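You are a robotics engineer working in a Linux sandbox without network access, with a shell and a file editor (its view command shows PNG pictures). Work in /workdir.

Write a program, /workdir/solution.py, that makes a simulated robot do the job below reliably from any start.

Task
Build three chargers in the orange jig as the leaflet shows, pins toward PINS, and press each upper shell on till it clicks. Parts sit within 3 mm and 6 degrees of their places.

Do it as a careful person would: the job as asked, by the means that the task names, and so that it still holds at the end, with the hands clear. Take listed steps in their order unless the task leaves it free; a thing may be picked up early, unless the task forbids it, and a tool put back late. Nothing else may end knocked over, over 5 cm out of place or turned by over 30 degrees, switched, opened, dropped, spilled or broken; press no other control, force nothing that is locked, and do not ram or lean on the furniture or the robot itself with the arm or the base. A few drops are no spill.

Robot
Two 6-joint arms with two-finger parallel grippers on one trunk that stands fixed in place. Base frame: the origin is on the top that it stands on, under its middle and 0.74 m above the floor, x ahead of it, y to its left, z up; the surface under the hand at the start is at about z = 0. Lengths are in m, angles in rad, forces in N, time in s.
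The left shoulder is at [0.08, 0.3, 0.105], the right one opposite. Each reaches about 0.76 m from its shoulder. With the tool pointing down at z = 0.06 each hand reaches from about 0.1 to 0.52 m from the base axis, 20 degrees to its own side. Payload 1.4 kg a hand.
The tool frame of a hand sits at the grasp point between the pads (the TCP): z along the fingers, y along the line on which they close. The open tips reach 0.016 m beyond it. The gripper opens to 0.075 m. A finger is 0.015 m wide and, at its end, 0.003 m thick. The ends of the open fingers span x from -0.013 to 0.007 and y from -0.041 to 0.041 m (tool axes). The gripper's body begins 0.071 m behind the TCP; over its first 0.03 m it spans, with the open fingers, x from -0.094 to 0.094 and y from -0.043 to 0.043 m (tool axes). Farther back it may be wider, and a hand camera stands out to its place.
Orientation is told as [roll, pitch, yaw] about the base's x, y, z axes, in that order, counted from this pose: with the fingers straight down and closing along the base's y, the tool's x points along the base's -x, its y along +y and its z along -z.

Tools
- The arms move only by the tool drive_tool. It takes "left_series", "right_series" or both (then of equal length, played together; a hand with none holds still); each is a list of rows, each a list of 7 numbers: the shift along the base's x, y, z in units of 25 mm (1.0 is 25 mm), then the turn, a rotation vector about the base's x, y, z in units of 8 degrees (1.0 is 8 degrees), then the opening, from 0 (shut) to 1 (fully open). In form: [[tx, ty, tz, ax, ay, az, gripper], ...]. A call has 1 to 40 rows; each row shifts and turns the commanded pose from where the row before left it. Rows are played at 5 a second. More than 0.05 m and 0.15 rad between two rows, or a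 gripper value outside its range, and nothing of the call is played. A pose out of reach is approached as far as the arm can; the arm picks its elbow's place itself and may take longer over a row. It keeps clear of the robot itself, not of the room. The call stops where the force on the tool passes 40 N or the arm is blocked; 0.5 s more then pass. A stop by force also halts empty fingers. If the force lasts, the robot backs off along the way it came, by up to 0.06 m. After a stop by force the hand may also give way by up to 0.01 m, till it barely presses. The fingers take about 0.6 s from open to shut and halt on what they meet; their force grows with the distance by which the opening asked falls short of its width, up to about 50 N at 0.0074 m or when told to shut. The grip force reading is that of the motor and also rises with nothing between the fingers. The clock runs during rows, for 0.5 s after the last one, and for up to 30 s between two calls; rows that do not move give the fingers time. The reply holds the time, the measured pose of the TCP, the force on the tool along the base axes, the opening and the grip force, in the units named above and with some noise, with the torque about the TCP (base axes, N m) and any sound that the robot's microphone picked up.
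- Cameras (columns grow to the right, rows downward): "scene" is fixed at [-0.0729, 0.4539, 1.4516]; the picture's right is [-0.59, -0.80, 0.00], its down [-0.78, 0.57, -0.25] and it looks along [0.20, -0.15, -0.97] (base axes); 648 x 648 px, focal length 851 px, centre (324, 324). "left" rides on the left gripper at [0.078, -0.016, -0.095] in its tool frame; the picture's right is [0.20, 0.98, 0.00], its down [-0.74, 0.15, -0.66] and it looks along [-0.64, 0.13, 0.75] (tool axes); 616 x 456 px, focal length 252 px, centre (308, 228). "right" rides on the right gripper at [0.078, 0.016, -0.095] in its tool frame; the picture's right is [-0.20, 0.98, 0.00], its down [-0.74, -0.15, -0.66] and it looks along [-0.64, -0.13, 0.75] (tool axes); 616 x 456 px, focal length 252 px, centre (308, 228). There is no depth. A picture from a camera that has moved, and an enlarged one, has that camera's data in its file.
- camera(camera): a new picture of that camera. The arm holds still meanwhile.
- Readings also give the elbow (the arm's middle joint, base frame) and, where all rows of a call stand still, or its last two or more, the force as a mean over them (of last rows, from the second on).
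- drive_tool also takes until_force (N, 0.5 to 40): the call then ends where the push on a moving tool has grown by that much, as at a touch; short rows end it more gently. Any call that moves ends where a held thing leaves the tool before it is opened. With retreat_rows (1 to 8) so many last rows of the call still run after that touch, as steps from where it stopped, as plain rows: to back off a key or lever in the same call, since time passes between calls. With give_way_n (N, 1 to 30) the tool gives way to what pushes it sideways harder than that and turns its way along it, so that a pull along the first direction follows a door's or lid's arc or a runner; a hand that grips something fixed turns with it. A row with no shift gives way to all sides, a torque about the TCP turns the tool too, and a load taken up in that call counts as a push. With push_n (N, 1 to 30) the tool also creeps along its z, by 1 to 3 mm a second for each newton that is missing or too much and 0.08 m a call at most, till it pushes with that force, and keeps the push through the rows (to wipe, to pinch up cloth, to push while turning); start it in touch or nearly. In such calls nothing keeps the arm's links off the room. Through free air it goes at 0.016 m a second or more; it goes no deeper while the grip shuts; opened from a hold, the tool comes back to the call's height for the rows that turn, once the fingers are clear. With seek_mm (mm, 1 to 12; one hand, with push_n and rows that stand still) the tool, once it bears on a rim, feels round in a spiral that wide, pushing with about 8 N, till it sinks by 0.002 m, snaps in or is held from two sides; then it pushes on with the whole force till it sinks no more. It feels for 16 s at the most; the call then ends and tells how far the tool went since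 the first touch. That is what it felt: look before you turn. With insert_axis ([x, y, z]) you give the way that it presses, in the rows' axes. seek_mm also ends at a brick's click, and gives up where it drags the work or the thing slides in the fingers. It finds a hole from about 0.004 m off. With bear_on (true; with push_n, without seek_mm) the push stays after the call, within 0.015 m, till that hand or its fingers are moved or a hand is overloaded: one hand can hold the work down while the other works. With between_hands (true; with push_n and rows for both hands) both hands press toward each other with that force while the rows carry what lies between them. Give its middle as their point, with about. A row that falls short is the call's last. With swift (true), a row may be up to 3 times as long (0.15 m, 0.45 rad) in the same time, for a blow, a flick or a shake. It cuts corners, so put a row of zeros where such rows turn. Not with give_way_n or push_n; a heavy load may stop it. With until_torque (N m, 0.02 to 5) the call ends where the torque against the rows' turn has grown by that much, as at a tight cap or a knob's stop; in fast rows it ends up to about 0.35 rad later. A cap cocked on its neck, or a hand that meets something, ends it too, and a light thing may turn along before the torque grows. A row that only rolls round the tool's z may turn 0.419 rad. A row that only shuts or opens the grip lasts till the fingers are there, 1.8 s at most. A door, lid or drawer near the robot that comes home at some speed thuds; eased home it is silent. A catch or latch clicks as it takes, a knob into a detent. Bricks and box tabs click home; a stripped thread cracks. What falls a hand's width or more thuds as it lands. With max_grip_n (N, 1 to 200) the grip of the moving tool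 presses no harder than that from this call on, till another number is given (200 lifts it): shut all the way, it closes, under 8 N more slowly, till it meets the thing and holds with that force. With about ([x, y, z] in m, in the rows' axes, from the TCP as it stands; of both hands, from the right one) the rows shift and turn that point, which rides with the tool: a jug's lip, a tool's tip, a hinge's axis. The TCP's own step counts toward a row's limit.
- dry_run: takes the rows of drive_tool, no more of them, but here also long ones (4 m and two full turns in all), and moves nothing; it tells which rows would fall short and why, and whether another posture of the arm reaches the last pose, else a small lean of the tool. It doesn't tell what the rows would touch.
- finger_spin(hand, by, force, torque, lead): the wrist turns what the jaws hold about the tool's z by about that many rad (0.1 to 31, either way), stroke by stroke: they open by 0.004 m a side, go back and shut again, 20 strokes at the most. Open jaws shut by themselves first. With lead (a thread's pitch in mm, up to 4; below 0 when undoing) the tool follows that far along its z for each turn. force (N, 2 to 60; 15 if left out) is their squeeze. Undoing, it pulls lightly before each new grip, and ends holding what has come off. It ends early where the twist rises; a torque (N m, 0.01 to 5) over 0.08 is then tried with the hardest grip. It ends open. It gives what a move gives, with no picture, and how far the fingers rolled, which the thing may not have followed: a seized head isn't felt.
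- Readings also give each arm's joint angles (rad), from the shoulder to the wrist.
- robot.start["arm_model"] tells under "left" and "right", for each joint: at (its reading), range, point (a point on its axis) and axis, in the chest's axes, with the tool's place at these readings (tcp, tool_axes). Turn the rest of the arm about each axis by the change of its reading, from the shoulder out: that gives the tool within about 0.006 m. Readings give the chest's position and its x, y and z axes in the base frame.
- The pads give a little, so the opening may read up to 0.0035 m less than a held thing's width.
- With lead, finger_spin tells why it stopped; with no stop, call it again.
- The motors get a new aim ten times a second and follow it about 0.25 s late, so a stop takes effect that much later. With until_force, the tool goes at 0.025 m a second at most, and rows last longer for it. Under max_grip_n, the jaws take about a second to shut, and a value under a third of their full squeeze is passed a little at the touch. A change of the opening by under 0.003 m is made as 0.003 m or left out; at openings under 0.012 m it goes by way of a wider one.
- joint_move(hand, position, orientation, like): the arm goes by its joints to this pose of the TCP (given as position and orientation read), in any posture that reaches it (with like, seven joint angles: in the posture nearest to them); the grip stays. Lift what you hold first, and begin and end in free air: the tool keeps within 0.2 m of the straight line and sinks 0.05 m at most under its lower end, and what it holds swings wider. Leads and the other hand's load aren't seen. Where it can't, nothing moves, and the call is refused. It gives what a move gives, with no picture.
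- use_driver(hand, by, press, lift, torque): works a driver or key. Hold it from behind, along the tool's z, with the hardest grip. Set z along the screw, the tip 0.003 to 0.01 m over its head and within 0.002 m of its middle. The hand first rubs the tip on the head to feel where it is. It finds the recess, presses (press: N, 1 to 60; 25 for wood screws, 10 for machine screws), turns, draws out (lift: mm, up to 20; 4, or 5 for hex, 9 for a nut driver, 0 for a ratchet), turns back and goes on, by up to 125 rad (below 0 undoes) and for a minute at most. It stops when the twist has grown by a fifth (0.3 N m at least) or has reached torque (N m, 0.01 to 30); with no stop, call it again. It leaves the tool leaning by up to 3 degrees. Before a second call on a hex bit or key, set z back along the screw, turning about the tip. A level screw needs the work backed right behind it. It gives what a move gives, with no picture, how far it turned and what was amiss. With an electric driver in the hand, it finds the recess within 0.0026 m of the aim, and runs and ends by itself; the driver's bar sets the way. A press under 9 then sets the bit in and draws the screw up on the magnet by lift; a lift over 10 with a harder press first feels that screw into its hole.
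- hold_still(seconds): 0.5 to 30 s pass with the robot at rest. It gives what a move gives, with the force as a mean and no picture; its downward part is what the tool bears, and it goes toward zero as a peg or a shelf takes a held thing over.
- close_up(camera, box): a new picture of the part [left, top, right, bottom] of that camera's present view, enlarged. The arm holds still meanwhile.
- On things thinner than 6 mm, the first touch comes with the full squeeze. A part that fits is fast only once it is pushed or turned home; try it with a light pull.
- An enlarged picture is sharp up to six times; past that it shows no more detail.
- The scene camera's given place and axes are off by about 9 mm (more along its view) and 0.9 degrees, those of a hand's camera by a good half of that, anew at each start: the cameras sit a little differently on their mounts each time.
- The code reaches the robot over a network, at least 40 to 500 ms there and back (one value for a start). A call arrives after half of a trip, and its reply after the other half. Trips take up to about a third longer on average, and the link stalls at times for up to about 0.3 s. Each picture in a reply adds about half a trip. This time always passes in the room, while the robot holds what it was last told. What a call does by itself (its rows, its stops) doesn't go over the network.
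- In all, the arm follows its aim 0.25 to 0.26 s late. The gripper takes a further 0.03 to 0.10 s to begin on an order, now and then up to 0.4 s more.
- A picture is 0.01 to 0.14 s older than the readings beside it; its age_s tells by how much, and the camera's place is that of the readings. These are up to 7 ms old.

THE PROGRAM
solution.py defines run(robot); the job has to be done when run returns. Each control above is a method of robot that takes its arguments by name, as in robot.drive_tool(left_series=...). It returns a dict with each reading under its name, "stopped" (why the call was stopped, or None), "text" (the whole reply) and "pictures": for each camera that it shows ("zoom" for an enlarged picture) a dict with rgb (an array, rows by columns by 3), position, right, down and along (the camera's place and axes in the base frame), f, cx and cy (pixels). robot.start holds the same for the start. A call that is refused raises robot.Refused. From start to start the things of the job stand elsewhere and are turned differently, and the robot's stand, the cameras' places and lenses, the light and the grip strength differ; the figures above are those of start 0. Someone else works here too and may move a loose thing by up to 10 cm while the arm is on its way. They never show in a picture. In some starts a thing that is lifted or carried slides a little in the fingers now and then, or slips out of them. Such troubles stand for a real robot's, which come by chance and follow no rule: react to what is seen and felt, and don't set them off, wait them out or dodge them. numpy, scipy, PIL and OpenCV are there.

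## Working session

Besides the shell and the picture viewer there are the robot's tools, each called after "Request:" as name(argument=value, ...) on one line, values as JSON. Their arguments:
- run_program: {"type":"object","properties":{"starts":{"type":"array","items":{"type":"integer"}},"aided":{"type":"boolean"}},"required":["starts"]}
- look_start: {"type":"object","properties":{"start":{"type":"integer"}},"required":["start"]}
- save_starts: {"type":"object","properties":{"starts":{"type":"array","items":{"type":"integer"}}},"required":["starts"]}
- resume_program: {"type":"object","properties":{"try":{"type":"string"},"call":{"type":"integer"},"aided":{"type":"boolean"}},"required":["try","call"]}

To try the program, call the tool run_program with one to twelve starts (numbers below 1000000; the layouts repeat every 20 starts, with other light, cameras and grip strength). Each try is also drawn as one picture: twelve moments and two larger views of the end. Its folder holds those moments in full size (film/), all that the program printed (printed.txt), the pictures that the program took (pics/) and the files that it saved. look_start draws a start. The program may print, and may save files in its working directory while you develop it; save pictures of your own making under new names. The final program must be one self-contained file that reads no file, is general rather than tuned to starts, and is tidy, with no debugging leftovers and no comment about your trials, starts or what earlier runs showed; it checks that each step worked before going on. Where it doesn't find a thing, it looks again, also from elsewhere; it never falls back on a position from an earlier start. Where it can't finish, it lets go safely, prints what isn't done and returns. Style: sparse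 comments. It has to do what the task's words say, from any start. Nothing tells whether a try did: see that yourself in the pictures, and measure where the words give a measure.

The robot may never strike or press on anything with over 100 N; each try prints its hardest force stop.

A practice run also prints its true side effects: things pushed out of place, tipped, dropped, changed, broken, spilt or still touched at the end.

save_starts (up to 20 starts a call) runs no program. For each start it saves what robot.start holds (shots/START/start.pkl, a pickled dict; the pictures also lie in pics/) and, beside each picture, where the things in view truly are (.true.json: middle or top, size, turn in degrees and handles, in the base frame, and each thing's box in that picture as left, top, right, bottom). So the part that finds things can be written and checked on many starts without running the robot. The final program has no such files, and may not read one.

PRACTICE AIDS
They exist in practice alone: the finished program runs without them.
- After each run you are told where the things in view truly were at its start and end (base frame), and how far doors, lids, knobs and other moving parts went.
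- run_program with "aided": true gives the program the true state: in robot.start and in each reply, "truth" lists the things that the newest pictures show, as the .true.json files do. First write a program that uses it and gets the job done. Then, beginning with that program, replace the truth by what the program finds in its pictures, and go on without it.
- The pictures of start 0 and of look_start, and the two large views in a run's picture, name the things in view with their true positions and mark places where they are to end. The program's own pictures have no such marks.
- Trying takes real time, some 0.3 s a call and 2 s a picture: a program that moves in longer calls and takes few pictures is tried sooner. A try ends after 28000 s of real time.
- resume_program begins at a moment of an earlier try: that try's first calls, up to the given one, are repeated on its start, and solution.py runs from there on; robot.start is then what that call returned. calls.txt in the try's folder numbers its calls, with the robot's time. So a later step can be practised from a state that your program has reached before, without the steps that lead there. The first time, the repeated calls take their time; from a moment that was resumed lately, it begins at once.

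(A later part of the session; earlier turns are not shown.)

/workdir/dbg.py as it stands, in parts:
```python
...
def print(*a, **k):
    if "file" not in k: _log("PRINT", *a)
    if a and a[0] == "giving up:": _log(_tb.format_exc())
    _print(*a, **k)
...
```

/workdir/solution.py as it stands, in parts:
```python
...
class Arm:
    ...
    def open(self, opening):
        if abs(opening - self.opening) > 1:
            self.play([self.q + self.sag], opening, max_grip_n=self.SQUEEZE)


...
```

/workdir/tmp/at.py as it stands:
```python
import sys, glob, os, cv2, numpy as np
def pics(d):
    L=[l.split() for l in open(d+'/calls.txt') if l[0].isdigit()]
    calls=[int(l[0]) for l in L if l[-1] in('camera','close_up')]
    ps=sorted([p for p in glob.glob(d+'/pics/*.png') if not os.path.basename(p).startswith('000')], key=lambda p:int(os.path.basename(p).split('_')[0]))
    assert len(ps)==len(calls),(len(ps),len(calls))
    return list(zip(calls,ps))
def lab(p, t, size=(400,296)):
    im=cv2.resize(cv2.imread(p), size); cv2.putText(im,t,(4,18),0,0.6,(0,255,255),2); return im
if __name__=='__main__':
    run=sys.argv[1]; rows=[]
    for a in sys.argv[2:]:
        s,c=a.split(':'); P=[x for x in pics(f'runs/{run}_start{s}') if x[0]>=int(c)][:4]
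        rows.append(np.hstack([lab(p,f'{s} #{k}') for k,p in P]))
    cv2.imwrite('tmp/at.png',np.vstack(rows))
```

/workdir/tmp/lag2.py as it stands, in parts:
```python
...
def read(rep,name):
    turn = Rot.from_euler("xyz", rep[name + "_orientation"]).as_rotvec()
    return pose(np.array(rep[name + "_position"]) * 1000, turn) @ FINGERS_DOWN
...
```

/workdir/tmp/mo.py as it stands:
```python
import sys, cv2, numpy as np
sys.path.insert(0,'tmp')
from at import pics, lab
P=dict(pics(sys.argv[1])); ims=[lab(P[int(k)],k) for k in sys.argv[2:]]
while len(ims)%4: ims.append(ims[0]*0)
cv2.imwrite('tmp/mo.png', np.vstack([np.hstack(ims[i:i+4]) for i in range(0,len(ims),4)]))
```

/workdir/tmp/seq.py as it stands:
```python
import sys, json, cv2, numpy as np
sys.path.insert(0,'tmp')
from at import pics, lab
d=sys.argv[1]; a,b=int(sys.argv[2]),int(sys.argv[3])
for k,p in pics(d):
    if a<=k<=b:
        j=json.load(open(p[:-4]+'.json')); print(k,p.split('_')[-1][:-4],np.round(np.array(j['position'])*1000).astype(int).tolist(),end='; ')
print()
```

Request:
run_program(starts=[205,222,223,224,225,226,227,228,229,230,231,232])

```text
start 205: the program ran to its end; ended at 1195 s after 733 calls; force stops 0; side effects: none; picture: runs/043_start205/film.png
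truly, at the start (base frame, m): lower shell middle [0.248, 0.189, 0.009], turned -96.0 degrees; charger board middle [0.365, 0.177, 0.013], turned -96.0 degrees; pin block middle [0.312, -0.296, 0.014], turned -86.0 degrees; port block middle [0.436, 0.17, 0.014], turned -96.0 degrees; heat shield middle [0.377, -0.291, 0.013], turned -86.0 degrees; lower shell middle [0.255, 0.264, 0.009], turned -96.0 degrees; charger board middle [0.373, 0.253, 0.013], turned -96.0 degrees; pin block middle [0.318, -0.372, 0.014], turned -86.0 degrees; port block middle [0.443, 0.246, 0.014], turned -96.0 degrees; heat shield middle [0.383, -0.367, 0.013], turned -86.0 degrees; lower shell middle [0.263, 0.34, 0.009], turned -96.0 degrees; charger board middle [0.38, 0.328, 0.013], turned -96.0 degrees; pin block middle [0.324, -0.448, 0.014], turned -86.0 degrees; port block middle [0.451, 0.321, 0.014], turned -96.0 degrees; heat shield middle [0.389, -0.443, 0.013], turned -86.0 degrees; upper shell middle [0.208, -0.304, 0.013], turned -86.0 degrees
truly, at the end (base frame, m): lower shell middle [0.305, -0.128, 0.017], turned -90.0 degrees; pin block middle [0.361, 0.029, 0.024], turned -90.0 degrees; lower shell middle [0.305, -0.05, 0.017], turned -90.0 degrees; port block middle [0.257, -0.05, 0.024], turned -90.0 degrees; lower shell middle [0.305, 0.028, 0.017], turned -90.0 degrees; pin block middle [0.361, -0.128, 0.024], turned -90.0 degrees; port block middle [0.257, 0.028, 0.024], turned -90.0 degrees; upper shell middle [0.305, 0.028, 0.031], turned -90.0 degrees; upper shell middle [0.305, -0.05, 0.031], turned -90.0 degrees; upper shell middle [0.305, -0.128, 0.031], turned -90.0 degrees; load stick middle [0.263, 0.492, 0.033], turned 90.0 degrees; load stick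 middle [0.263, 0.549, 0.033], turned 90.0 degrees; grey kitting tray middle [0.288, -0.374, 0.005], turned -86.0 degrees; load stick middle [0.314, 0.492, 0.033], turned 90.0 degrees; load stick middle [0.314, 0.549, 0.033], turned 90.0 degrees; load stick middle [0.365, 0.492, 0.033], turned 90.0 degrees
charger 1: done
charger 2: done
charger 3: done

start 222: the program ran to its end; ended at 1223 s after 804 calls; force stops 0; side effects: none; picture: runs/043_start222/film.png
truly, at the start (base frame, m): lower shell middle [0.186, 0.48, 0.009], turned -95.0 degrees; charger board middle [0.304, 0.47, 0.013], turned -95.0 degrees; pin block middle [0.292, 0.01, 0.014], turned -88.0 degrees; port block middle [0.374, 0.465, 0.014], turned -95.0 degrees; heat shield middle [0.358, 0.012, 0.013], turned -88.0 degrees; lower shell middle [0.192, 0.556, 0.009], turned -95.0 degrees; charger board middle [0.31, 0.546, 0.013], turned -95.0 degrees; pin block middle [0.295, -0.066, 0.014], turned -88.0 degrees; port block middle [0.38, 0.54, 0.014], turned -95.0 degrees; heat shield middle [0.36, -0.064, 0.013], turned -88.0 degrees; lower shell middle [0.199, 0.632, 0.009], turned -95.0 degrees; charger board middle [0.316, 0.622, 0.013], turned -95.0 degrees; pin block middle [0.297, -0.142, 0.014], turned -88.0 degrees; port block middle [0.387, 0.616, 0.014], turned -95.0 degrees; heat shield middle [0.362, -0.14, 0.013], turned -88.0 degrees; upper shell middle [0.188, 0.006, 0.013], turned -88.0 degrees
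truly, at the end (base frame, m): lower shell middle [0.305, 0.172, 0.017], turned -90.0 degrees; port block middle [0.256, 0.172, 0.024], turned -90.0 degrees; lower shell middle [0.305, 0.25, 0.017], turned -90.0 degrees; port block middle [0.257, 0.25, 0.024], turned -90.0 degrees; lower shell middle [0.305, 0.328, 0.017], turned -90.0 degrees; pin block middle [0.361, 0.171, 0.024], turned -90.0 degrees; port block middle [0.257, 0.328, 0.024], turned -90.0 degrees; upper shell middle [0.305, 0.328, 0.031], turned -90.0 degrees; upper shell middle [0.305, 0.25, 0.031], turned -90.0 degrees; upper shell middle [0.305, 0.172, 0.031], turned -90.0 degrees; black kitting tray middle [0.267, 0.55, 0.005], turned -95.0 degrees; load stick middle [0.263, 0.792, 0.033], turned 90.0 degrees; grey kitting tray middle [0.265, -0.067, 0.005], turned -88.0 degrees; load stick middle [0.263, 0.849, 0.033], turned 90.0 degrees; load holder middle [0.34, 0.82, 0.007], turned -90.0 degrees; load stick middle [0.314, 0.849, 0.033], turned 90.0 degrees
the upper shell isn't seated; trying again
charger 1: done
charger 2: done
charger 3: done

start 223: the program ran to its end; ended at 1080 s after 753 calls; force stops 0; side effects: none; picture: runs/043_start223/film.png
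truly, at the start (base frame, m): lower shell middle [0.245, 0.472, 0.009], turned -103.0 degrees; charger board middle [0.36, 0.445, 0.013], turned -103.0 degrees; pin block middle [0.278, 0.033, 0.014], turned -71.0 degrees; port block middle [0.429, 0.429, 0.014], turned -103.0 degrees; heat shield middle [0.34, 0.054, 0.013], turned -71.0 degrees; lower shell middle [0.262, 0.546, 0.009], turned -103.0 degrees; charger board middle [0.377, 0.519, 0.013], turned -103.0 degrees; pin block middle [0.302, -0.039, 0.014], turned -71.0 degrees; port block middle [0.446, 0.503, 0.014], turned -103.0 degrees; heat shield middle [0.365, -0.018, 0.013], turned -71.0 degrees; lower shell middle [0.28, 0.62, 0.009], turned -103.0 degrees; charger board middle [0.395, 0.593, 0.013], turned -103.0 degrees; pin block middle [0.327, -0.111, 0.014], turned -71.0 degrees; port block middle [0.464, 0.577, 0.014], turned -103.0 degrees; heat shield middle [0.389, -0.09, 0.013], turned -71.0 degrees; upper shell middle [0.179, 0.0, 0.013], turned -71.0 degrees
truly, at the end (base frame, m): lower shell middle [0.305, 0.172, 0.017], turned -90.0 degrees; charger board middle [0.305, 0.172, 0.023], turned -90.0 degrees; port block middle [0.257, 0.172, 0.024], turned -90.0 degrees; lower shell middle [0.305, 0.25, 0.017], turned -90.0 degrees; port block middle [0.257, 0.249, 0.024], turned -91.0 degrees; lower shell middle [0.305, 0.328, 0.017], turned -90.0 degrees; pin block middle [0.361, 0.172, 0.024], turned -90.0 degrees; port block middle [0.256, 0.328, 0.024], turned -90.0 degrees; heat shield middle [0.296, 0.171, 0.026], turned -90.0 degrees; upper shell middle [0.305, 0.328, 0.031], turned -90.0 degrees; upper shell middle [0.305, 0.25, 0.031], turned -90.0 degrees; upper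 shell middle [0.305, 0.172, 0.031], turned -90.0 degrees; black kitting tray middle [0.335, 0.529, 0.005], turned -103.0 degrees; load stick middle [0.263, 0.792, 0.033], turned 90.0 degrees; load stick middle [0.314, 0.792, 0.033], turned 90.0 degrees; load stick middle [0.365, 0.792, 0.033], turned 90.0 degrees
charger 1: done
charger 2: done
charger 3: done

start 224: the program ran to its end; ended at 1516 s after 908 calls; force stops 0; side effects: none; picture: runs/043_start224/film.png
truly, at the start (base frame, m): lower shell middle [0.262, 0.272, 0.009], turned -105.0 degrees; charger board middle [0.376, 0.242, 0.013], turned -105.0 degrees; pin block middle [0.354, -0.206, 0.014], turned -94.0 degrees; port block middle [0.444, 0.224, 0.014], turned -105.0 degrees; heat shield middle [0.42, -0.211, 0.013], turned -94.0 degrees; lower shell middle [0.281, 0.346, 0.009], turned -105.0 degrees; charger board middle [0.395, 0.315, 0.013], turned -105.0 degrees; pin block middle [0.349, -0.282, 0.014], turned -94.0 degrees; port block middle [0.464, 0.297, 0.014], turned -105.0 degrees; heat shield middle [0.414, -0.287, 0.013], turned -94.0 degrees; lower shell middle [0.301, 0.419, 0.009], turned -105.0 degrees; charger board middle [0.415, 0.389, 0.013], turned -105.0 degrees; pin block middle [0.343, -0.358, 0.014], turned -94.0 degrees; port block middle [0.483, 0.371, 0.014], turned -105.0 degrees; heat shield middle [0.408, -0.363, 0.013], turned -94.0 degrees; upper shell middle [0.25, -0.198, 0.013], turned -94.0 degrees
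truly, at the end (base frame, m): lower shell middle [0.305, -0.028, 0.017], turned -90.0 degrees; pin block middle [0.361, 0.127, 0.024], turned -90.0 degrees; port block middle [0.257, -0.027, 0.024], turned -90.0 degrees; heat shield middle [0.298, 0.127, 0.026], turned -90.0 degrees; lower shell middle [0.305, 0.05, 0.017], turned -90.0 degrees; pin block middle [0.361, 0.05, 0.024], turned -90.0 degrees; port block middle [0.257, 0.05, 0.024], turned -90.0 degrees; lower shell middle [0.305, 0.128, 0.017], turned -90.0 degrees; charger board middle [0.305, 0.128, 0.023], turned -90.0 degrees; port block middle [0.257, 0.128, 0.024], turned -90.0 degrees; upper shell middle [0.305, 0.128, 0.031], turned -90.0 degrees; upper shell middle [0.305, 0.05, 0.031], turned -90.0 degrees; upper shell middle [0.305, -0.028, 0.031], turned -90.0 degrees; load stick middle [0.263, 0.592, 0.033], turned 90.0 degrees; load stick middle [0.314, 0.592, 0.033], turned 90.0 degrees; grey kitting tray middle [0.319, -0.28, 0.005], turned -94.0 degrees
charger 1: done
charger 2: done
charger 3: done

start 225: the program ran to its end; ended at 1434 s after 831 calls; force stops 0; side effects: none; picture: runs/043_start225/film.png
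truly, at the start (base frame, m): lower shell middle [0.248, 0.189, 0.009], turned -96.0 degrees; charger board middle [0.365, 0.177, 0.013], turned -96.0 degrees; pin block middle [0.312, -0.296, 0.014], turned -86.0 degrees; port block middle [0.436, 0.17, 0.014], turned -96.0 degrees; heat shield middle [0.377, -0.291, 0.013], turned -86.0 degrees; lower shell middle [0.255, 0.264, 0.009], turned -96.0 degrees; charger board middle [0.373, 0.253, 0.013], turned -96.0 degrees; pin block middle [0.318, -0.372, 0.014], turned -86.0 degrees; port block middle [0.443, 0.246, 0.014], turned -96.0 degrees; heat shield middle [0.383, -0.367, 0.013], turned -86.0 degrees; lower shell middle [0.263, 0.34, 0.009], turned -96.0 degrees; charger board middle [0.38, 0.328, 0.013], turned -96.0 degrees; pin block middle [0.324, -0.448, 0.014], turned -86.0 degrees; port block middle [0.451, 0.321, 0.014], turned -96.0 degrees; heat shield middle [0.389, -0.443, 0.013], turned -86.0 degrees; upper shell middle [0.208, -0.304, 0.013], turned -86.0 degrees
truly, at the end (base frame, m): lower shell middle [0.305, -0.128, 0.017], turned -90.0 degrees; pin block middle [0.36, 0.027, 0.024], turned -90.0 degrees; heat shield middle [0.296, 0.028, 0.026], turned -90.0 degrees; lower shell middle [0.305, -0.05, 0.017], turned -90.0 degrees; pin block middle [0.361, -0.05, 0.024], turned -90.0 degrees; port block middle [0.256, -0.05, 0.024], turned -90.0 degrees; lower shell middle [0.305, 0.028, 0.017], turned -90.0 degrees; charger board middle [0.304, 0.028, 0.023], turned -90.0 degrees; port block middle [0.257, 0.028, 0.024], turned -90.0 degrees; upper shell middle [0.305, 0.028, 0.031], turned -90.0 degrees; upper shell middle [0.305, -0.05, 0.031], turned -90.0 degrees; upper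 shell middle [0.305, -0.128, 0.031], turned -90.0 degrees; grey kitting tray middle [0.288, -0.374, 0.005], turned -86.0 degrees; load holder middle [0.34, 0.52, 0.007], turned -90.0 degrees; black kitting tray middle [0.33, 0.257, 0.005], turned -96.0 degrees
charger 1: done
charger 2: done
charger 3: done

start 226: the program ran to its end; ended at 1119 s after 713 calls; force stops 0; side effects: none; picture: runs/043_start226/film.png
truly, at the start (base frame, m): lower shell middle [0.231, 0.453, 0.009], turned -95.0 degrees; charger board middle [0.349, 0.443, 0.013], turned -95.0 degrees; pin block middle [0.308, 0.055, 0.014], turned -105.0 degrees; port block middle [0.419, 0.437, 0.014], turned -95.0 degrees; heat shield middle [0.371, 0.038, 0.013], turned -105.0 degrees; lower shell middle [0.238, 0.529, 0.009], turned -95.0 degrees; charger board middle [0.355, 0.519, 0.013], turned -95.0 degrees; pin block middle [0.288, -0.018, 0.014], turned -105.0 degrees; port block middle [0.426, 0.513, 0.014], turned -95.0 degrees; heat shield middle [0.351, -0.035, 0.013], turned -105.0 degrees; lower shell middle [0.244, 0.604, 0.009], turned -95.0 degrees; charger board middle [0.362, 0.595, 0.013], turned -95.0 degrees; pin block middle [0.268, -0.091, 0.014], turned -105.0 degrees; port block middle [0.432, 0.589, 0.014], turned -95.0 degrees; heat shield middle [0.331, -0.108, 0.013], turned -105.0 degrees; upper shell middle [0.207, 0.083, 0.013], turned -105.0 degrees
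truly, at the end (base frame, m): lower shell middle [0.305, 0.172, 0.017], turned -90.0 degrees; charger board middle [0.304, 0.171, 0.023], turned -90.0 degrees; pin block middle [0.36, 0.328, 0.024], turned -90.0 degrees; port block middle [0.256, 0.249, 0.024], turned -90.0 degrees; heat shield middle [0.298, 0.328, 0.026], turned -90.0 degrees; lower shell middle [0.305, 0.25, 0.017], turned -90.0 degrees; charger board middle [0.304, 0.25, 0.023], turned -90.0 degrees; pin block middle [0.36, 0.249, 0.024], turned -90.0 degrees; port block middle [0.256, 0.172, 0.024], turned -90.0 degrees; heat shield middle [0.297, 0.249, 0.026], turned -90.0 degrees; lower shell middle [0.305, 0.328, 0.017], turned -90.0 degrees; charger board middle [0.304, 0.328, 0.023], turned -90.0 degrees; pin block middle [0.361, 0.172, 0.024], turned -90.0 degrees; heat shield middle [0.295, 0.171, 0.026], turned -90.0 degrees; upper shell middle [0.305, 0.328, 0.031], turned -90.0 degrees; upper shell middle [0.305, 0.25, 0.031], turned -90.0 degrees
the pin block isn't where it was; trying again
the port block isn't where it was; trying again
charger 1: done
charger 2: done
charger 3: done

start 227: the program ran to its end; ended at 1248 s after 836 calls; force stops 0; side effects: none; picture: runs/043_start227/film.png
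truly, at the start (base frame, m): lower shell middle [0.26, 0.256, 0.009], turned -72.0 degrees; charger board middle [0.372, 0.292, 0.013], turned -72.0 degrees; pin block middle [0.39, -0.158, 0.014], turned -100.0 degrees; port block middle [0.439, 0.314, 0.014], turned -72.0 degrees; heat shield middle [0.455, -0.169, 0.013], turned -100.0 degrees; lower shell middle [0.237, 0.328, 0.009], turned -72.0 degrees; charger board middle [0.349, 0.365, 0.013], turned -72.0 degrees; pin block middle [0.377, -0.233, 0.014], turned -100.0 degrees; port block middle [0.416, 0.386, 0.014], turned -72.0 degrees; heat shield middle [0.442, -0.244, 0.013], turned -100.0 degrees; lower shell middle [0.213, 0.4, 0.009], turned -72.0 degrees; charger board middle [0.325, 0.437, 0.013], turned -72.0 degrees; pin block middle [0.365, -0.308, 0.014], turned -100.0 degrees; port block middle [0.392, 0.459, 0.014], turned -72.0 degrees; heat shield middle [0.429, -0.319, 0.013], turned -100.0 degrees; upper shell middle [0.287, -0.141, 0.013], turned -100.0 degrees
truly, at the end (base frame, m): lower shell middle [0.305, -0.028, 0.017], turned -90.0 degrees; pin block middle [0.361, 0.128, 0.024], turned -90.0 degrees; port block middle [0.257, -0.028, 0.024], turned -90.0 degrees; heat shield middle [0.297, 0.128, 0.026], turned -90.0 degrees; lower shell middle [0.305, 0.05, 0.017], turned -90.0 degrees; pin block middle [0.361, 0.05, 0.024], turned -90.0 degrees; port block middle [0.257, 0.051, 0.024], turned -90.0 degrees; lower shell middle [0.305, 0.128, 0.017], turned -90.0 degrees; charger board middle [0.305, 0.128, 0.023], turned -90.0 degrees; port block middle [0.257, 0.128, 0.024], turned -90.0 degrees; upper shell middle [0.305, 0.128, 0.031], turned -90.0 degrees;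 upper shell middle [0.305, 0.05, 0.031], turned -90.0 degrees; upper shell middle [0.305, -0.028, 0.031], turned -90.0 degrees; load stick middle [0.263, 0.592, 0.033], turned 90.0 degrees; black kitting tray middle [0.308, 0.351, 0.005], turned -72.0 degrees; load stick middle [0.314, 0.592, 0.033], turned 90.0 degrees
charger 1: done
charger 2: done
charger 3: done

start 228: the program ran to its end; ended at 1104 s after 769 calls; force stops 0; side effects: none; picture: runs/043_start228/film.png
truly, at the start (base frame, m): lower shell middle [0.222, 0.354, 0.009], turned -98.0 degrees; charger board middle [0.338, 0.338, 0.013], turned -98.0 degrees; pin block middle [0.29, -0.038, 0.014], turned -87.0 degrees; port block middle [0.408, 0.329, 0.014], turned -98.0 degrees; heat shield middle [0.355, -0.034, 0.013], turned -87.0 degrees; lower shell middle [0.232, 0.43, 0.009], turned -98.0 degrees; charger board middle [0.349, 0.414, 0.013], turned -98.0 degrees; pin block middle [0.294, -0.114, 0.014], turned -87.0 degrees; port block middle [0.419, 0.404, 0.014], turned -98.0 degrees; heat shield middle [0.36, -0.11, 0.013], turned -87.0 degrees; lower shell middle [0.242, 0.505, 0.009], turned -98.0 degrees; charger board middle [0.359, 0.489, 0.013], turned -98.0 degrees; pin block middle [0.299, -0.19, 0.014], turned -87.0 degrees; port block middle [0.429, 0.48, 0.014], turned -98.0 degrees; heat shield middle [0.364, -0.186, 0.013], turned -87.0 degrees; upper shell middle [0.186, -0.044, 0.013], turned -87.0 degrees
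truly, at the end (base frame, m): lower shell middle [0.305, 0.072, 0.017], turned -90.0 degrees; charger board middle [0.305, 0.073, 0.023], turned -90.0 degrees; pin block middle [0.361, 0.228, 0.024], turned -90.0 degrees; port block middle [0.257, 0.073, 0.024], turned -90.0 degrees; heat shield middle [0.298, 0.228, 0.026], turned -90.0 degrees; lower shell middle [0.305, 0.15, 0.017], turned -90.0 degrees; charger board middle [0.305, 0.15, 0.023], turned -90.0 degrees; pin block middle [0.361, 0.15, 0.024], turned -90.0 degrees; port block middle [0.257, 0.228, 0.024], turned -90.0 degrees; lower shell middle [0.305, 0.228, 0.017], turned -90.0 degrees; charger board middle [0.305, 0.228, 0.023], turned -90.0 degrees; pin block middle [0.361, 0.073, 0.024], turned -90.0 degrees; port block middle [0.257, 0.15, 0.024], turned -90.0 degrees; heat shield middle [0.298, 0.073, 0.026], turned -90.0 degrees; upper shell middle [0.305, 0.228, 0.031], turned -90.0 degrees; upper shell middle [0.305, 0.15, 0.031], turned -90.0 degrees
the port block isn't where it was; trying again
charger 1: done
charger 2: done
charger 3: done

start 229: the program ran to its end; ended at 1309 s after 1002 calls; force stops 0; side effects: none; picture: runs/043_start229/film.png
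truly, at the start (base frame, m): lower shell middle [0.247, 0.296, 0.009], turned -102.0 degrees; charger board middle [0.362, 0.271, 0.013], turned -102.0 degrees; pin block middle [0.327, -0.168, 0.014], turned -73.0 degrees; port block middle [0.432, 0.257, 0.014], turned -102.0 degrees; heat shield middle [0.39, -0.149, 0.013], turned -73.0 degrees; lower shell middle [0.263, 0.37, 0.009], turned -102.0 degrees; charger board middle [0.378, 0.346, 0.013], turned -102.0 degrees; pin block middle [0.35, -0.241, 0.014], turned -73.0 degrees; port block middle [0.447, 0.331, 0.014], turned -102.0 degrees; heat shield middle [0.412, -0.221, 0.013], turned -73.0 degrees; lower shell middle [0.278, 0.444, 0.009], turned -102.0 degrees; charger board middle [0.394, 0.42, 0.013], turned -102.0 degrees; pin block middle [0.372, -0.313, 0.014], turned -73.0 degrees; port block middle [0.463, 0.406, 0.014], turned -102.0 degrees; heat shield middle [0.435, -0.294, 0.013], turned -73.0 degrees; upper shell middle [0.228, -0.199, 0.013], turned -73.0 degrees
truly, at the end (base frame, m): lower shell middle [0.305, -0.028, 0.017], turned -90.0 degrees; pin block middle [0.361, 0.127, 0.024], turned -90.0 degrees; heat shield middle [0.297, 0.127, 0.026], turned -91.0 degrees; lower shell middle [0.305, 0.05, 0.017], turned -90.0 degrees; pin block middle [0.361, 0.051, 0.024], turned -90.0 degrees; port block middle [0.256, 0.051, 0.024], turned -90.0 degrees; lower shell middle [0.305, 0.128, 0.017], turned -90.0 degrees; charger board middle [0.304, 0.127, 0.023], turned -90.0 degrees; pin block middle [0.36, -0.027, 0.024], turned -90.0 degrees; port block middle [0.256, 0.127, 0.024], turned -90.0 degrees; upper shell middle [0.305, 0.128, 0.031], turned -90.0 degrees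; upper shell middle [0.305, 0.05, 0.031], turned -90.0 degrees; upper shell middle [0.305, -0.028, 0.031], turned -90.0 degrees; black kitting tray middle [0.336, 0.355, 0.005], turned -102.0 degrees; load stick middle [0.314, 0.592, 0.033], turned 90.0 degrees; load stick middle [0.365, 0.592, 0.033], turned 90.0 degrees
the fingers didn't get down beside the upper shell; trying again
charger 1: done
charger 2: done
charger 3: done

start 230: the program ran to its end; ended at 979 s after 713 calls; force stops 0; side effects: none; picture: runs/043_start230/film.png
truly, at the start (base frame, m): lower shell middle [0.225, 0.288, 0.009], turned -95.0 degrees; charger board middle [0.343, 0.278, 0.013], turned -95.0 degrees; pin block middle [0.395, -0.196, 0.014], turned -107.0 degrees; port block middle [0.413, 0.272, 0.014], turned -95.0 degrees; heat shield middle [0.458, -0.215, 0.013], turned -107.0 degrees; lower shell middle [0.232, 0.363, 0.009], turned -95.0 degrees; charger board middle [0.349, 0.354, 0.013], turned -95.0 degrees; pin block middle [0.374, -0.269, 0.014], turned -107.0 degrees; port block middle [0.42, 0.348, 0.014], turned -95.0 degrees; heat shield middle [0.436, -0.287, 0.013], turned -107.0 degrees; lower shell middle [0.238, 0.439, 0.009], turned -95.0 degrees; charger board middle [0.356, 0.429, 0.013], turned -95.0 degrees; pin block middle [0.352, -0.342, 0.014], turned -107.0 degrees; port block middle [0.426, 0.424, 0.014], turned -95.0 degrees; heat shield middle [0.415, -0.36, 0.013], turned -107.0 degrees; upper shell middle [0.295, -0.166, 0.013], turned -107.0 degrees
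truly, at the end (base frame, m): lower shell middle [0.305, 0.05, 0.017], turned -90.0 degrees; charger board middle [0.305, -0.029, 0.023], turned -90.0 degrees; pin block middle [0.361, 0.127, 0.024], turned -90.0 degrees; heat shield middle [0.297, 0.127, 0.026], turned -90.0 degrees; lower shell middle [0.305, -0.028, 0.017], turned -90.0 degrees; charger board middle [0.305, 0.05, 0.023], turned -90.0 degrees; pin block middle [0.361, 0.051, 0.024], turned -90.0 degrees; port block middle [0.257, 0.051, 0.024], turned -90.0 degrees; lower shell middle [0.305, 0.128, 0.017], turned -90.0 degrees; charger board middle [0.305, 0.128, 0.023], turned -90.0 degrees; pin block middle [0.361, -0.028, 0.024], turned -90.0 degrees; port block middle [0.257, 0.127, 0.024], turned -90.0 degrees; upper shell middle [0.305, 0.128, 0.031], turned -90.0 degrees; upper shell middle [0.305, 0.05, 0.031], turned -90.0 degrees; upper shell middle [0.305, -0.028, 0.031], turned -90.0 degrees; load stick middle [0.263, 0.592, 0.033], turned 90.0 degrees
the heat shield isn't where it was; trying again
charger 1: done
charger 2: done
charger 3: done

start 231: the program ran to its end; ended at 1146 s after 810 calls; force stops 0; side effects: none; picture: runs/043_start231/film.png
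truly, at the start (base frame, m): lower shell middle [0.174, 0.481, 0.009], turned -101.0 degrees; charger board middle [0.29, 0.459, 0.013], turned -101.0 degrees; pin block middle [0.327, -0.007, 0.014], turned -100.0 degrees; port block middle [0.359, 0.446, 0.014], turned -101.0 degrees; heat shield middle [0.392, -0.019, 0.013], turned -100.0 degrees; lower shell middle [0.188, 0.555, 0.009], turned -101.0 degrees; charger board middle [0.304, 0.534, 0.013], turned -101.0 degrees; pin block middle [0.313, -0.082, 0.014], turned -100.0 degrees; port block middle [0.373, 0.521, 0.014], turned -101.0 degrees; heat shield middle [0.378, -0.094, 0.013], turned -100.0 degrees; lower shell middle [0.202, 0.63, 0.009], turned -101.0 degrees; charger board middle [0.318, 0.608, 0.013], turned -101.0 degrees; pin block middle [0.3, -0.156, 0.014], turned -100.0 degrees; port block middle [0.387, 0.595, 0.014], turned -101.0 degrees; heat shield middle [0.364, -0.168, 0.013], turned -100.0 degrees; upper shell middle [0.224, 0.012, 0.013], turned -100.0 degrees
truly, at the end (base frame, m): lower shell middle [0.305, 0.172, 0.017], turned -90.0 degrees; charger board middle [0.305, 0.171, 0.023], turned -90.0 degrees; pin block middle [0.361, 0.328, 0.024], turned -90.0 degrees; port block middle [0.256, 0.172, 0.024], turned -90.0 degrees; heat shield middle [0.297, 0.328, 0.026], turned -90.0 degrees; lower shell middle [0.305, 0.25, 0.017], turned -90.0 degrees; charger board middle [0.305, 0.251, 0.023], turned -90.0 degrees; pin block middle [0.36, 0.25, 0.024], turned -90.0 degrees; port block middle [0.257, 0.25, 0.024], turned -90.0 degrees; lower shell middle [0.305, 0.328, 0.017], turned -90.0 degrees; charger board middle [0.305, 0.328, 0.023], turned -90.0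 degrees; pin block middle [0.361, 0.171, 0.024], turned -90.0 degrees; port block middle [0.256, 0.328, 0.024], turned -90.0 degrees; heat shield middle [0.299, 0.249, 0.026], turned -90.0 degrees; upper shell middle [0.305, 0.328, 0.031], turned -90.0 degrees; upper shell middle [0.305, 0.25, 0.031], turned -90.0 degrees
charger 1: done
charger 2: done
charger 3: done

start 232: the program ran to its end; ended at 1307 s after 807 calls; force stops 0; side effects: none; picture: runs/043_start232/film.png
truly, at the start (base frame, m): lower shell middle [0.301, 0.122, 0.009], turned -70.0 degrees; charger board middle [0.411, 0.163, 0.013], turned -70.0 degrees; pin block middle [0.324, -0.313, 0.014], turned -89.0 degrees; port block middle [0.478, 0.188, 0.014], turned -70.0 degrees; heat shield middle [0.389, -0.311, 0.013], turned -89.0 degrees; lower shell middle [0.274, 0.193, 0.009], turned -70.0 degrees; charger board middle [0.385, 0.234, 0.013], turned -70.0 degrees; pin block middle [0.326, -0.389, 0.014], turned -89.0 degrees; port block middle [0.451, 0.259, 0.014], turned -70.0 degrees; heat shield middle [0.391, -0.387, 0.013], turned -89.0 degrees; lower shell middle [0.248, 0.265, 0.009], turned -70.0 degrees; charger board middle [0.359, 0.306, 0.013], turned -70.0 degrees; pin block middle [0.327, -0.465, 0.014], turned -89.0 degrees; port block middle [0.425, 0.33, 0.014], turned -70.0 degrees; heat shield middle [0.393, -0.463, 0.013], turned -89.0 degrees; upper shell middle [0.22, -0.315, 0.013], turned -89.0 degrees
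truly, at the end (base frame, m): lower shell middle [0.305, -0.1, 0.017], turned -90.0 degrees; charger board middle [0.305, -0.1, 0.023], turned -90.0 degrees; pin block middle [0.361, -0.022, 0.024], turned -90.0 degrees; port block middle [0.257, -0.178, 0.024], turned -90.0 degrees; heat shield middle [0.298, -0.022, 0.026], turned -90.0 degrees; lower shell middle [0.305, -0.178, 0.017], turned -90.0 degrees; charger board middle [0.305, -0.178, 0.023], turned -90.0 degrees; port block middle [0.257, -0.099, 0.024], turned -90.0 degrees; heat shield middle [0.297, -0.1, 0.026], turned -90.0 degrees; lower shell middle [0.305, -0.022, 0.017], turned -90.0 degrees; charger board middle [0.305, -0.022, 0.023], turned -90.0 degrees; port block middle [0.257, -0.021, 0.024], turned -90.0 degrees; heat shield middle [0.297, -0.178, 0.026], turned -90.0 degrees; upper shell middle [0.305, -0.022, 0.031], turned -90.0 degrees; upper shell middle [0.305, -0.1, 0.031], turned -90.0 degrees; upper shell middle [0.305, -0.178, 0.031], turned -90.0 degrees
charger 1: done
charger 2: done
charger 3: done
```

```bash
cd /workdir; cp solution.py solution_final_043.py; rm -rf src_043; cp -r src src_043; cat tmp/last.py; python tmp/last.py 043; cat runs/043_start222/printed.txt | tail; python tmp/seq.py runs/043_start222 600 804
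```

```text
import sys, glob, os, cv2, numpy as np
def lab(p, t, size=(400,296)):
    im=cv2.resize(cv2.imread(p), size); cv2.putText(im,t,(4,18),0,0.6,(0,255,255),2); return im
run=sys.argv[1]
ims=[]
for d in sorted(glob.glob(f'runs/{run}_start*')):
    ps=sorted(glob.glob(d+'/pics/*_zoom.png'), key=lambda p:int(os.path.basename(p).split('_')[0]))
    ims.append(lab(ps[-1], d.split('_')[-1]+' '+os.path.basename(ps[-1])))
while len(ims)%4: ims.append(ims[0]*0)
cv2.imwrite('tmp/last.png', np.vstack([np.hstack(ims[i:i+4]) for i in range(0,len(ims),4)]))
the upper shell isn't seated; trying again
charger 1: done
charger 2: done
charger 3: done
602 zoom [228, 229, 144]; 607 zoom [228, 229, 139]; 610 zoom [229, 229, 163]; 619 zoom [227, 231, 165]; 622 zoom [113, -14, 145]; 626 zoom [111, -17, 116]; 628 zoom [231, 306, 164]; 632 zoom [221, 296, 148]; 641 zoom [231, 308, 142]; 648 zoom [230, 307, 145]; 654 zoom [229, 307, 145]; 659 zoom [230, 307, 137]; 662 zoom [232, 308, 161]; 669 zoom [228, 307, 166]; 677 right [83, -120, 227]; 680 left [100, 215, 239]; 686 zoom [108, -126, 150]; 689 zoom [104, -124, 120]; 691 zoom [73, 221, 143]; 699 zoom [78, 187, 142]; 702 zoom [75, 181, 142]; 707 zoom [74, 180, 113]; 709 zoom [228, 149, 162]; 715 zoom [222, 162, 149]; 724 zoom [231, 150, 143]; 726 zoom [230, 150, 144]; 731 zoom [230, 150, 139]; 734 zoom [230, 150, 165]; 737 left [176, 217, 231]; 740 zoom [221, 194, 231]; 748 zoom [235, 149, 174]; 752 zoom [236, 148, 143]; 754 zoom [74, 180, 138]; 760 zoom [76, 179, 142]; 764 zoom [75, 179, 114]; 766 zoom [228, 149, 164]; 769 zoom [231, 219, 166]; 771 zoom [230, 151, 166]; 773 zoom [221, 163, 149]; 775 zoom [222, 163, 149]; 783 zoom [230, 150, 142]; 785 zoom [229, 151, 144]; 790 zoom [230, 151, 136]; 793 zoom [229, 151, 159]; 800 zoom [232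, 151, 165]; 
```

View /workdir/tmp/last.png

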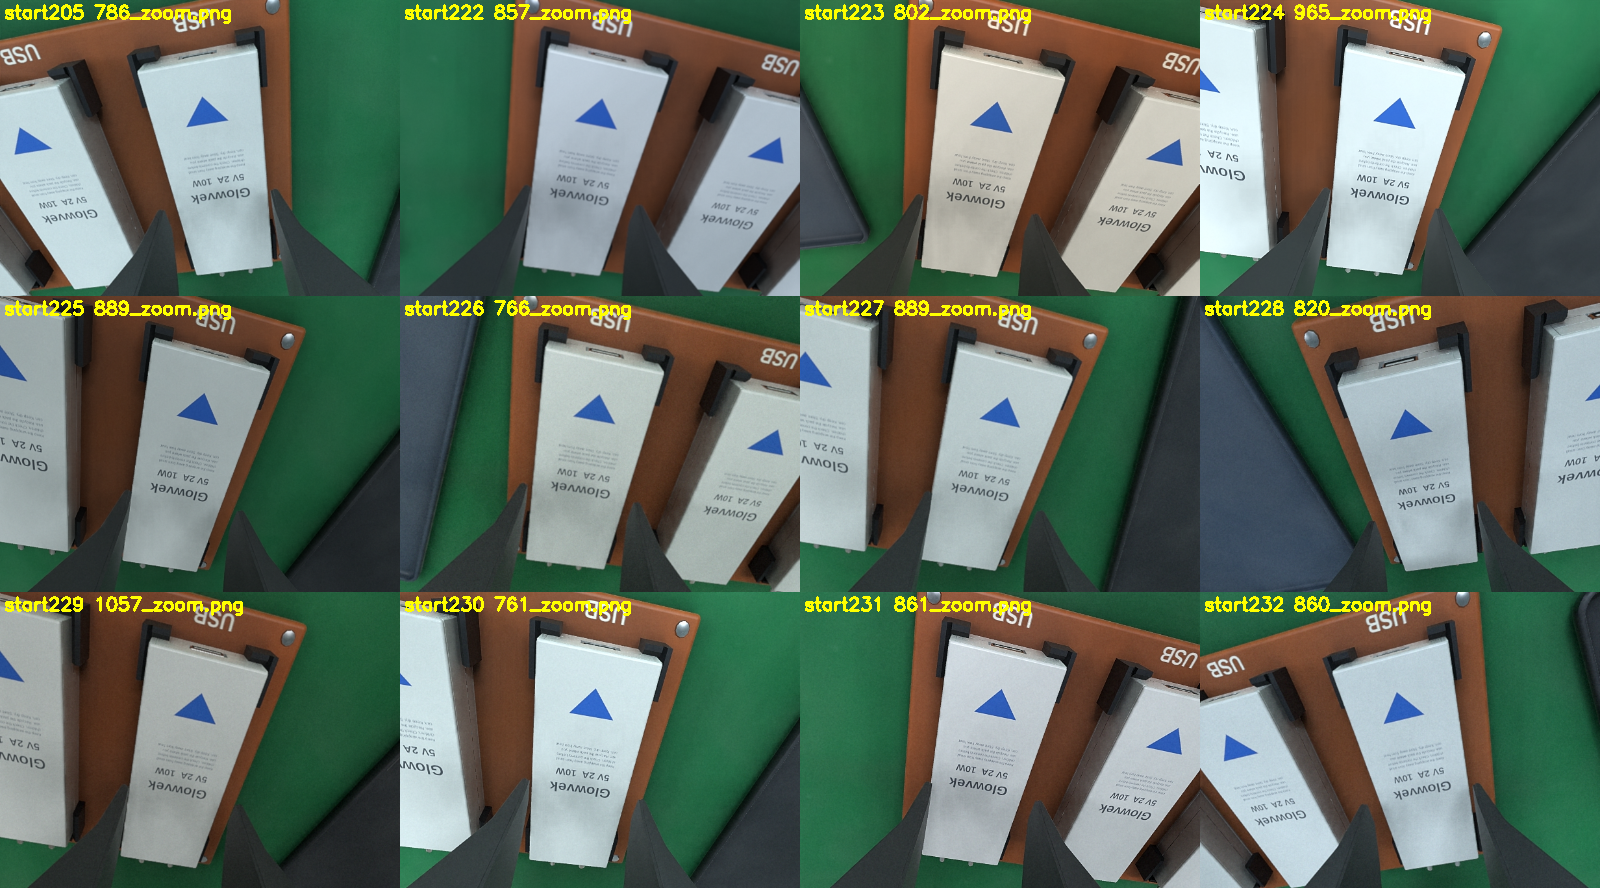

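```bash
cd /workdir; python tmp/mo.py runs/043_start222 724 731 734 740 752 766 769 793; cp tmp/mo.png tmp/mo_a.png; python tmp/seq.py runs/043_start229 740 1002
```

```text
742 zoom [214, -30, 148]; 751 zoom [224, -16, 146]; 753 zoom [222, -16, 146]; 758 zoom [222, -17, 138]; 761 zoom [222, -18, 162]; 772 zoom [225, -17, 175]; 775 zoom [160, -285, 143]; 778 zoom [170, -284, 143]; 782 zoom [169, -284, 114]; 784 zoom [222, 59, 171]; 786 zoom [222, 64, 167]; 794 zoom [213, 49, 153]; 801 zoom [214, 50, 152]; 804 zoom [213, 50, 152]; 813 zoom [222, 61, 151]; 816 zoom [221, -5, 167]; 818 zoom [224, 59, 171]; 826 zoom [214, 49, 152]; 833 zoom [217, 52, 153]; 838 zoom [216, 50, 154]; 847 zoom [225, 61, 150]; 850 zoom [224, -6, 169]; 852 zoom [224, 61, 173]; 854 zoom [214, 50, 153]; 857 zoom [214, 50, 153]; 866 zoom [224, 59, 147]; 873 zoom [223, 59, 148]; 880 zoom [223, 59, 148]; 887 zoom [223, 60, 148]; 894 zoom [224, 60, 148]; 899 zoom [222, 62, 139]; 902 zoom [221, 62, 163]; 915 zoom [220, 59, 176]; 922 left [106, 125, 230]; 928 zoom [138, -211, 144]; 931 zoom [149, -214, 144]; 934 zoom [147, -213, 116]; 936 zoom [82, 49, 144]; 944 zoom [91, 24, 140]; 947 zoom [90, 18, 140]; 954 zoom [89, 19, 111]; 956 zoom [230, 108, 162]; 961 zoom [220, 123, 148]; 964 zoom [220, 122, 148]; 973 zoom [229, 109, 142]; 980 zoom [226, 108, 143]; 985 zoom [227, 107, 135]; 988 zoom [227, 108, 160]; 998 zoom [228, 110, 166]; 
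```

View /workdir/tmp/mo_a.png

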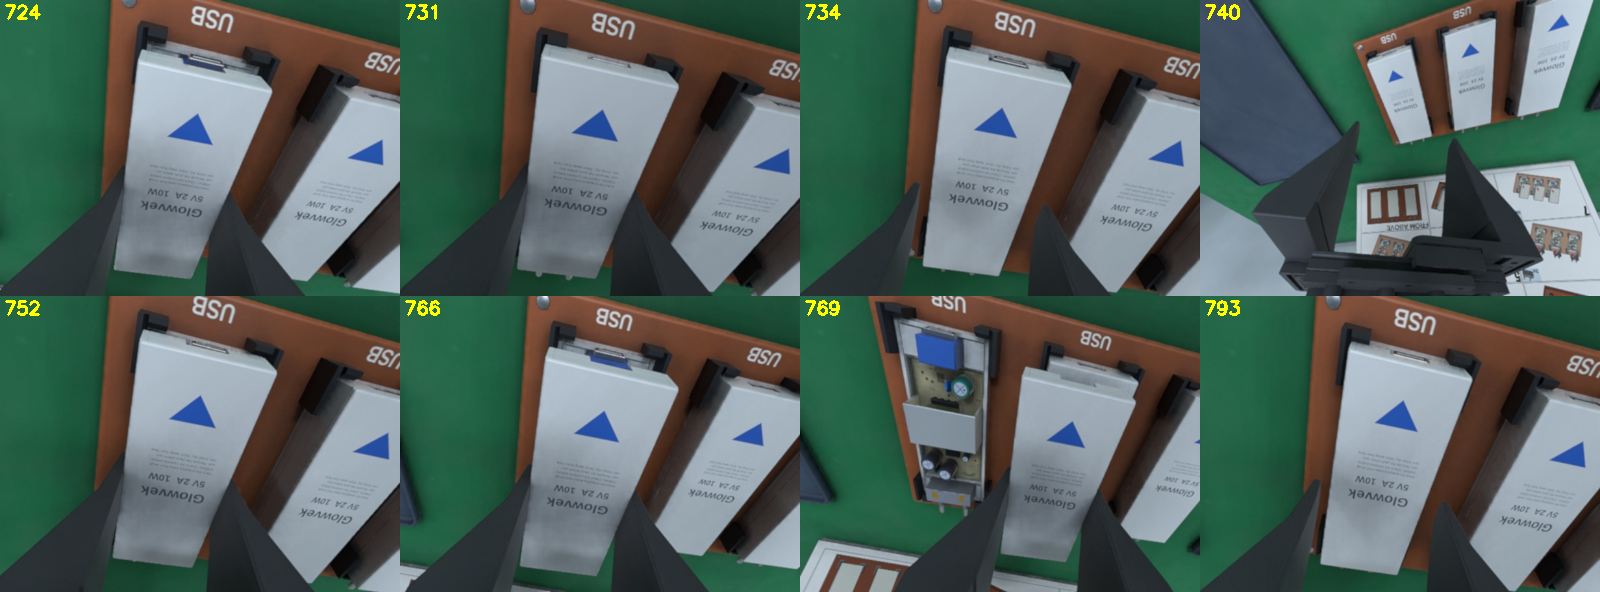

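```bash
cd /workdir; python tmp/seq.py runs/043_start229 600 745
```

```text
603 zoom [219, 62, 153]; 610 zoom [220, 62, 153]; 613 zoom [219, 63, 153]; 615 zoom [219, 62, 153]; 621 zoom [219, 63, 142]; 624 zoom [220, 63, 163]; 627 zoom [354, -310, 145]; 633 zoom [354, -313, 118]; 635 zoom [215, -18, 160]; 640 zoom [217, -16, 150]; 645 zoom [218, -15, 140]; 648 zoom [217, -16, 164]; 651 left [107, 128, 231]; 655 zoom [312, -166, 148]; 663 zoom [309, -164, 118]; 665 zoom [83, 48, 140]; 674 zoom [97, 23, 139]; 677 zoom [95, 14, 140]; 680 zoom [95, 12, 116]; 682 zoom [228, 108, 158]; 689 zoom [224, 107, 147]; 695 zoom [224, 107, 134]; 698 zoom [226, 107, 158]; 708 zoom [181, -358, 141]; 709 zoom [181, -358, 141]; 712 zoom [206, -336, 142]; 716 right [147, -301, 228]; 717 zoom [147, -301, 228]; 723 zoom [206, -336, 141]; 728 zoom [209, -336, 114]; 730 zoom [222, -20, 164]; 735 zoom [214, -29, 149]; 738 zoom [214, -30, 149]; 742 zoom [214, -30, 148]; 
```

```bash
cd /workdir; python tmp/mo.py runs/043_start229 708 709 712 716 717 723 728 850; sed -n '/^705 /,/^720 /p' runs/043_start229/calls.txt | tr '\n' '|'
```

```text
705 940.0 s drive_tool|706 941.0 s drive_tool|707 945.4 s drive_tool|708 945.5 s close_up|709 945.8 s close_up|710 946.5 s dry_run|711 949.3 s drive_tool|712 949.4 s close_up|713 952.0 s drive_tool|714 953.2 s drive_tool|715 956.1 s drive_tool|716 956.2 s camera|717 957.2 s close_up|718 957.6 s dry_run|719 958.0 s dry_run|720 958.1 s dry_run|
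```

View /workdir/tmp/mo.png

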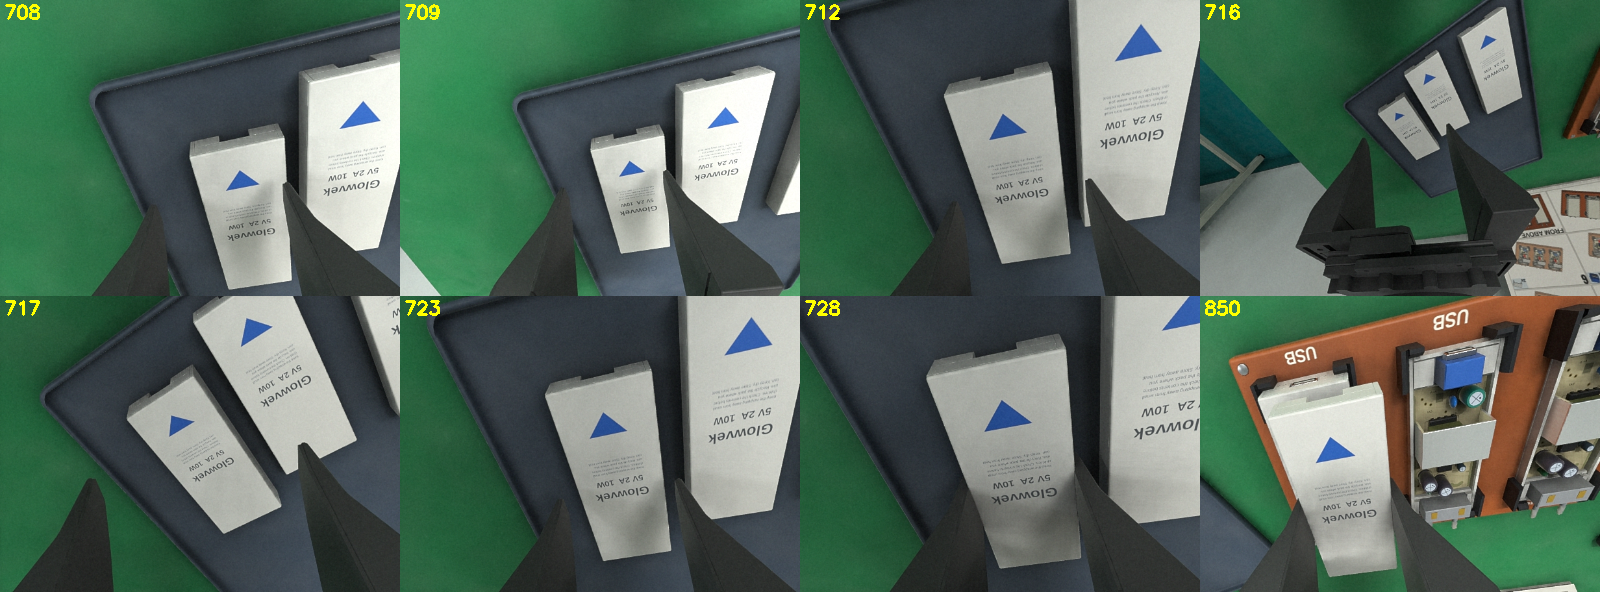

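```bash
cd /workdir; grep -n "#" solution.py | grep -v "# -----"; echo; grep -nE "open\(\"|pickle|json|import |truth|aided" solution.py; awk 'length>122' solution.py | wc -l; python - <<'E'
import ast,re
s=open('solution.py').read(); t=ast.parse(s)
names=[n.name for n in ast.walk(t) if isinstance(n,(ast.FunctionDef,ast.ClassDef))]+[x.id for n in t.body if isinstance(n,ast.Assign) for tg in n.targets for x in ast.walk(tg) if isinstance(x,ast.Name)]
print('unused:',[n for n in names if len(re.findall(r'\b'+n+r'\b',s))<2])
E
cmp solution.py solution_final_043.py && echo same
```

```text
234:    seat: tuple     # its origin in the lower shell's frame
235:    entry: float    # how far over its seat it may first touch something
236:    drop: float     # how far over its seat it may be let go
237:    tips: tuple     # where the fingertips go
239:    unlike: float   # how much a picture of it may differ from its rough colours
255:SMALL = (PIN, PORT, SHIELD)   # their distance shows poorly in a picture
263:    home: np.ndarray = None   # where it last stood
283:# How far a pose may be off in each of its six ways.
289:# How many times more unlike its colours a part may look where there is other reason to expect it.
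304:    doubt: np.ndarray   # covariance of a shift and turn in the thing's own frame
305:    share: float        # of the expected edge points, how many were found
403:        # A broken edge shows at its outer line against the background, else at its lower line.
460:            # The errors along one edge are alike, so a long edge counts for less than its points.
631:    # Errors of the readings: the base's shift, the tool's shift, the joints' offsets, the joints' play.
945:    # -- looking
1065:            # Grey parts hardly stand out in a bay, so their empty seats are checked one by one.
1156:    # -- planning
1208:    # -- handling
1324:        # A small part that stands at its entry or in its seat is at a known height.

5:import itertools
6:from collections import Counter
7:from dataclasses import dataclass
9:import cv2
10:import numpy as np
11:from scipy.optimize import linear_sum_assignment
12:from scipy.spatial import ConvexHull
13:from scipy.spatial.transform import Rotation as Rot
2
unused: ['run']
same
```

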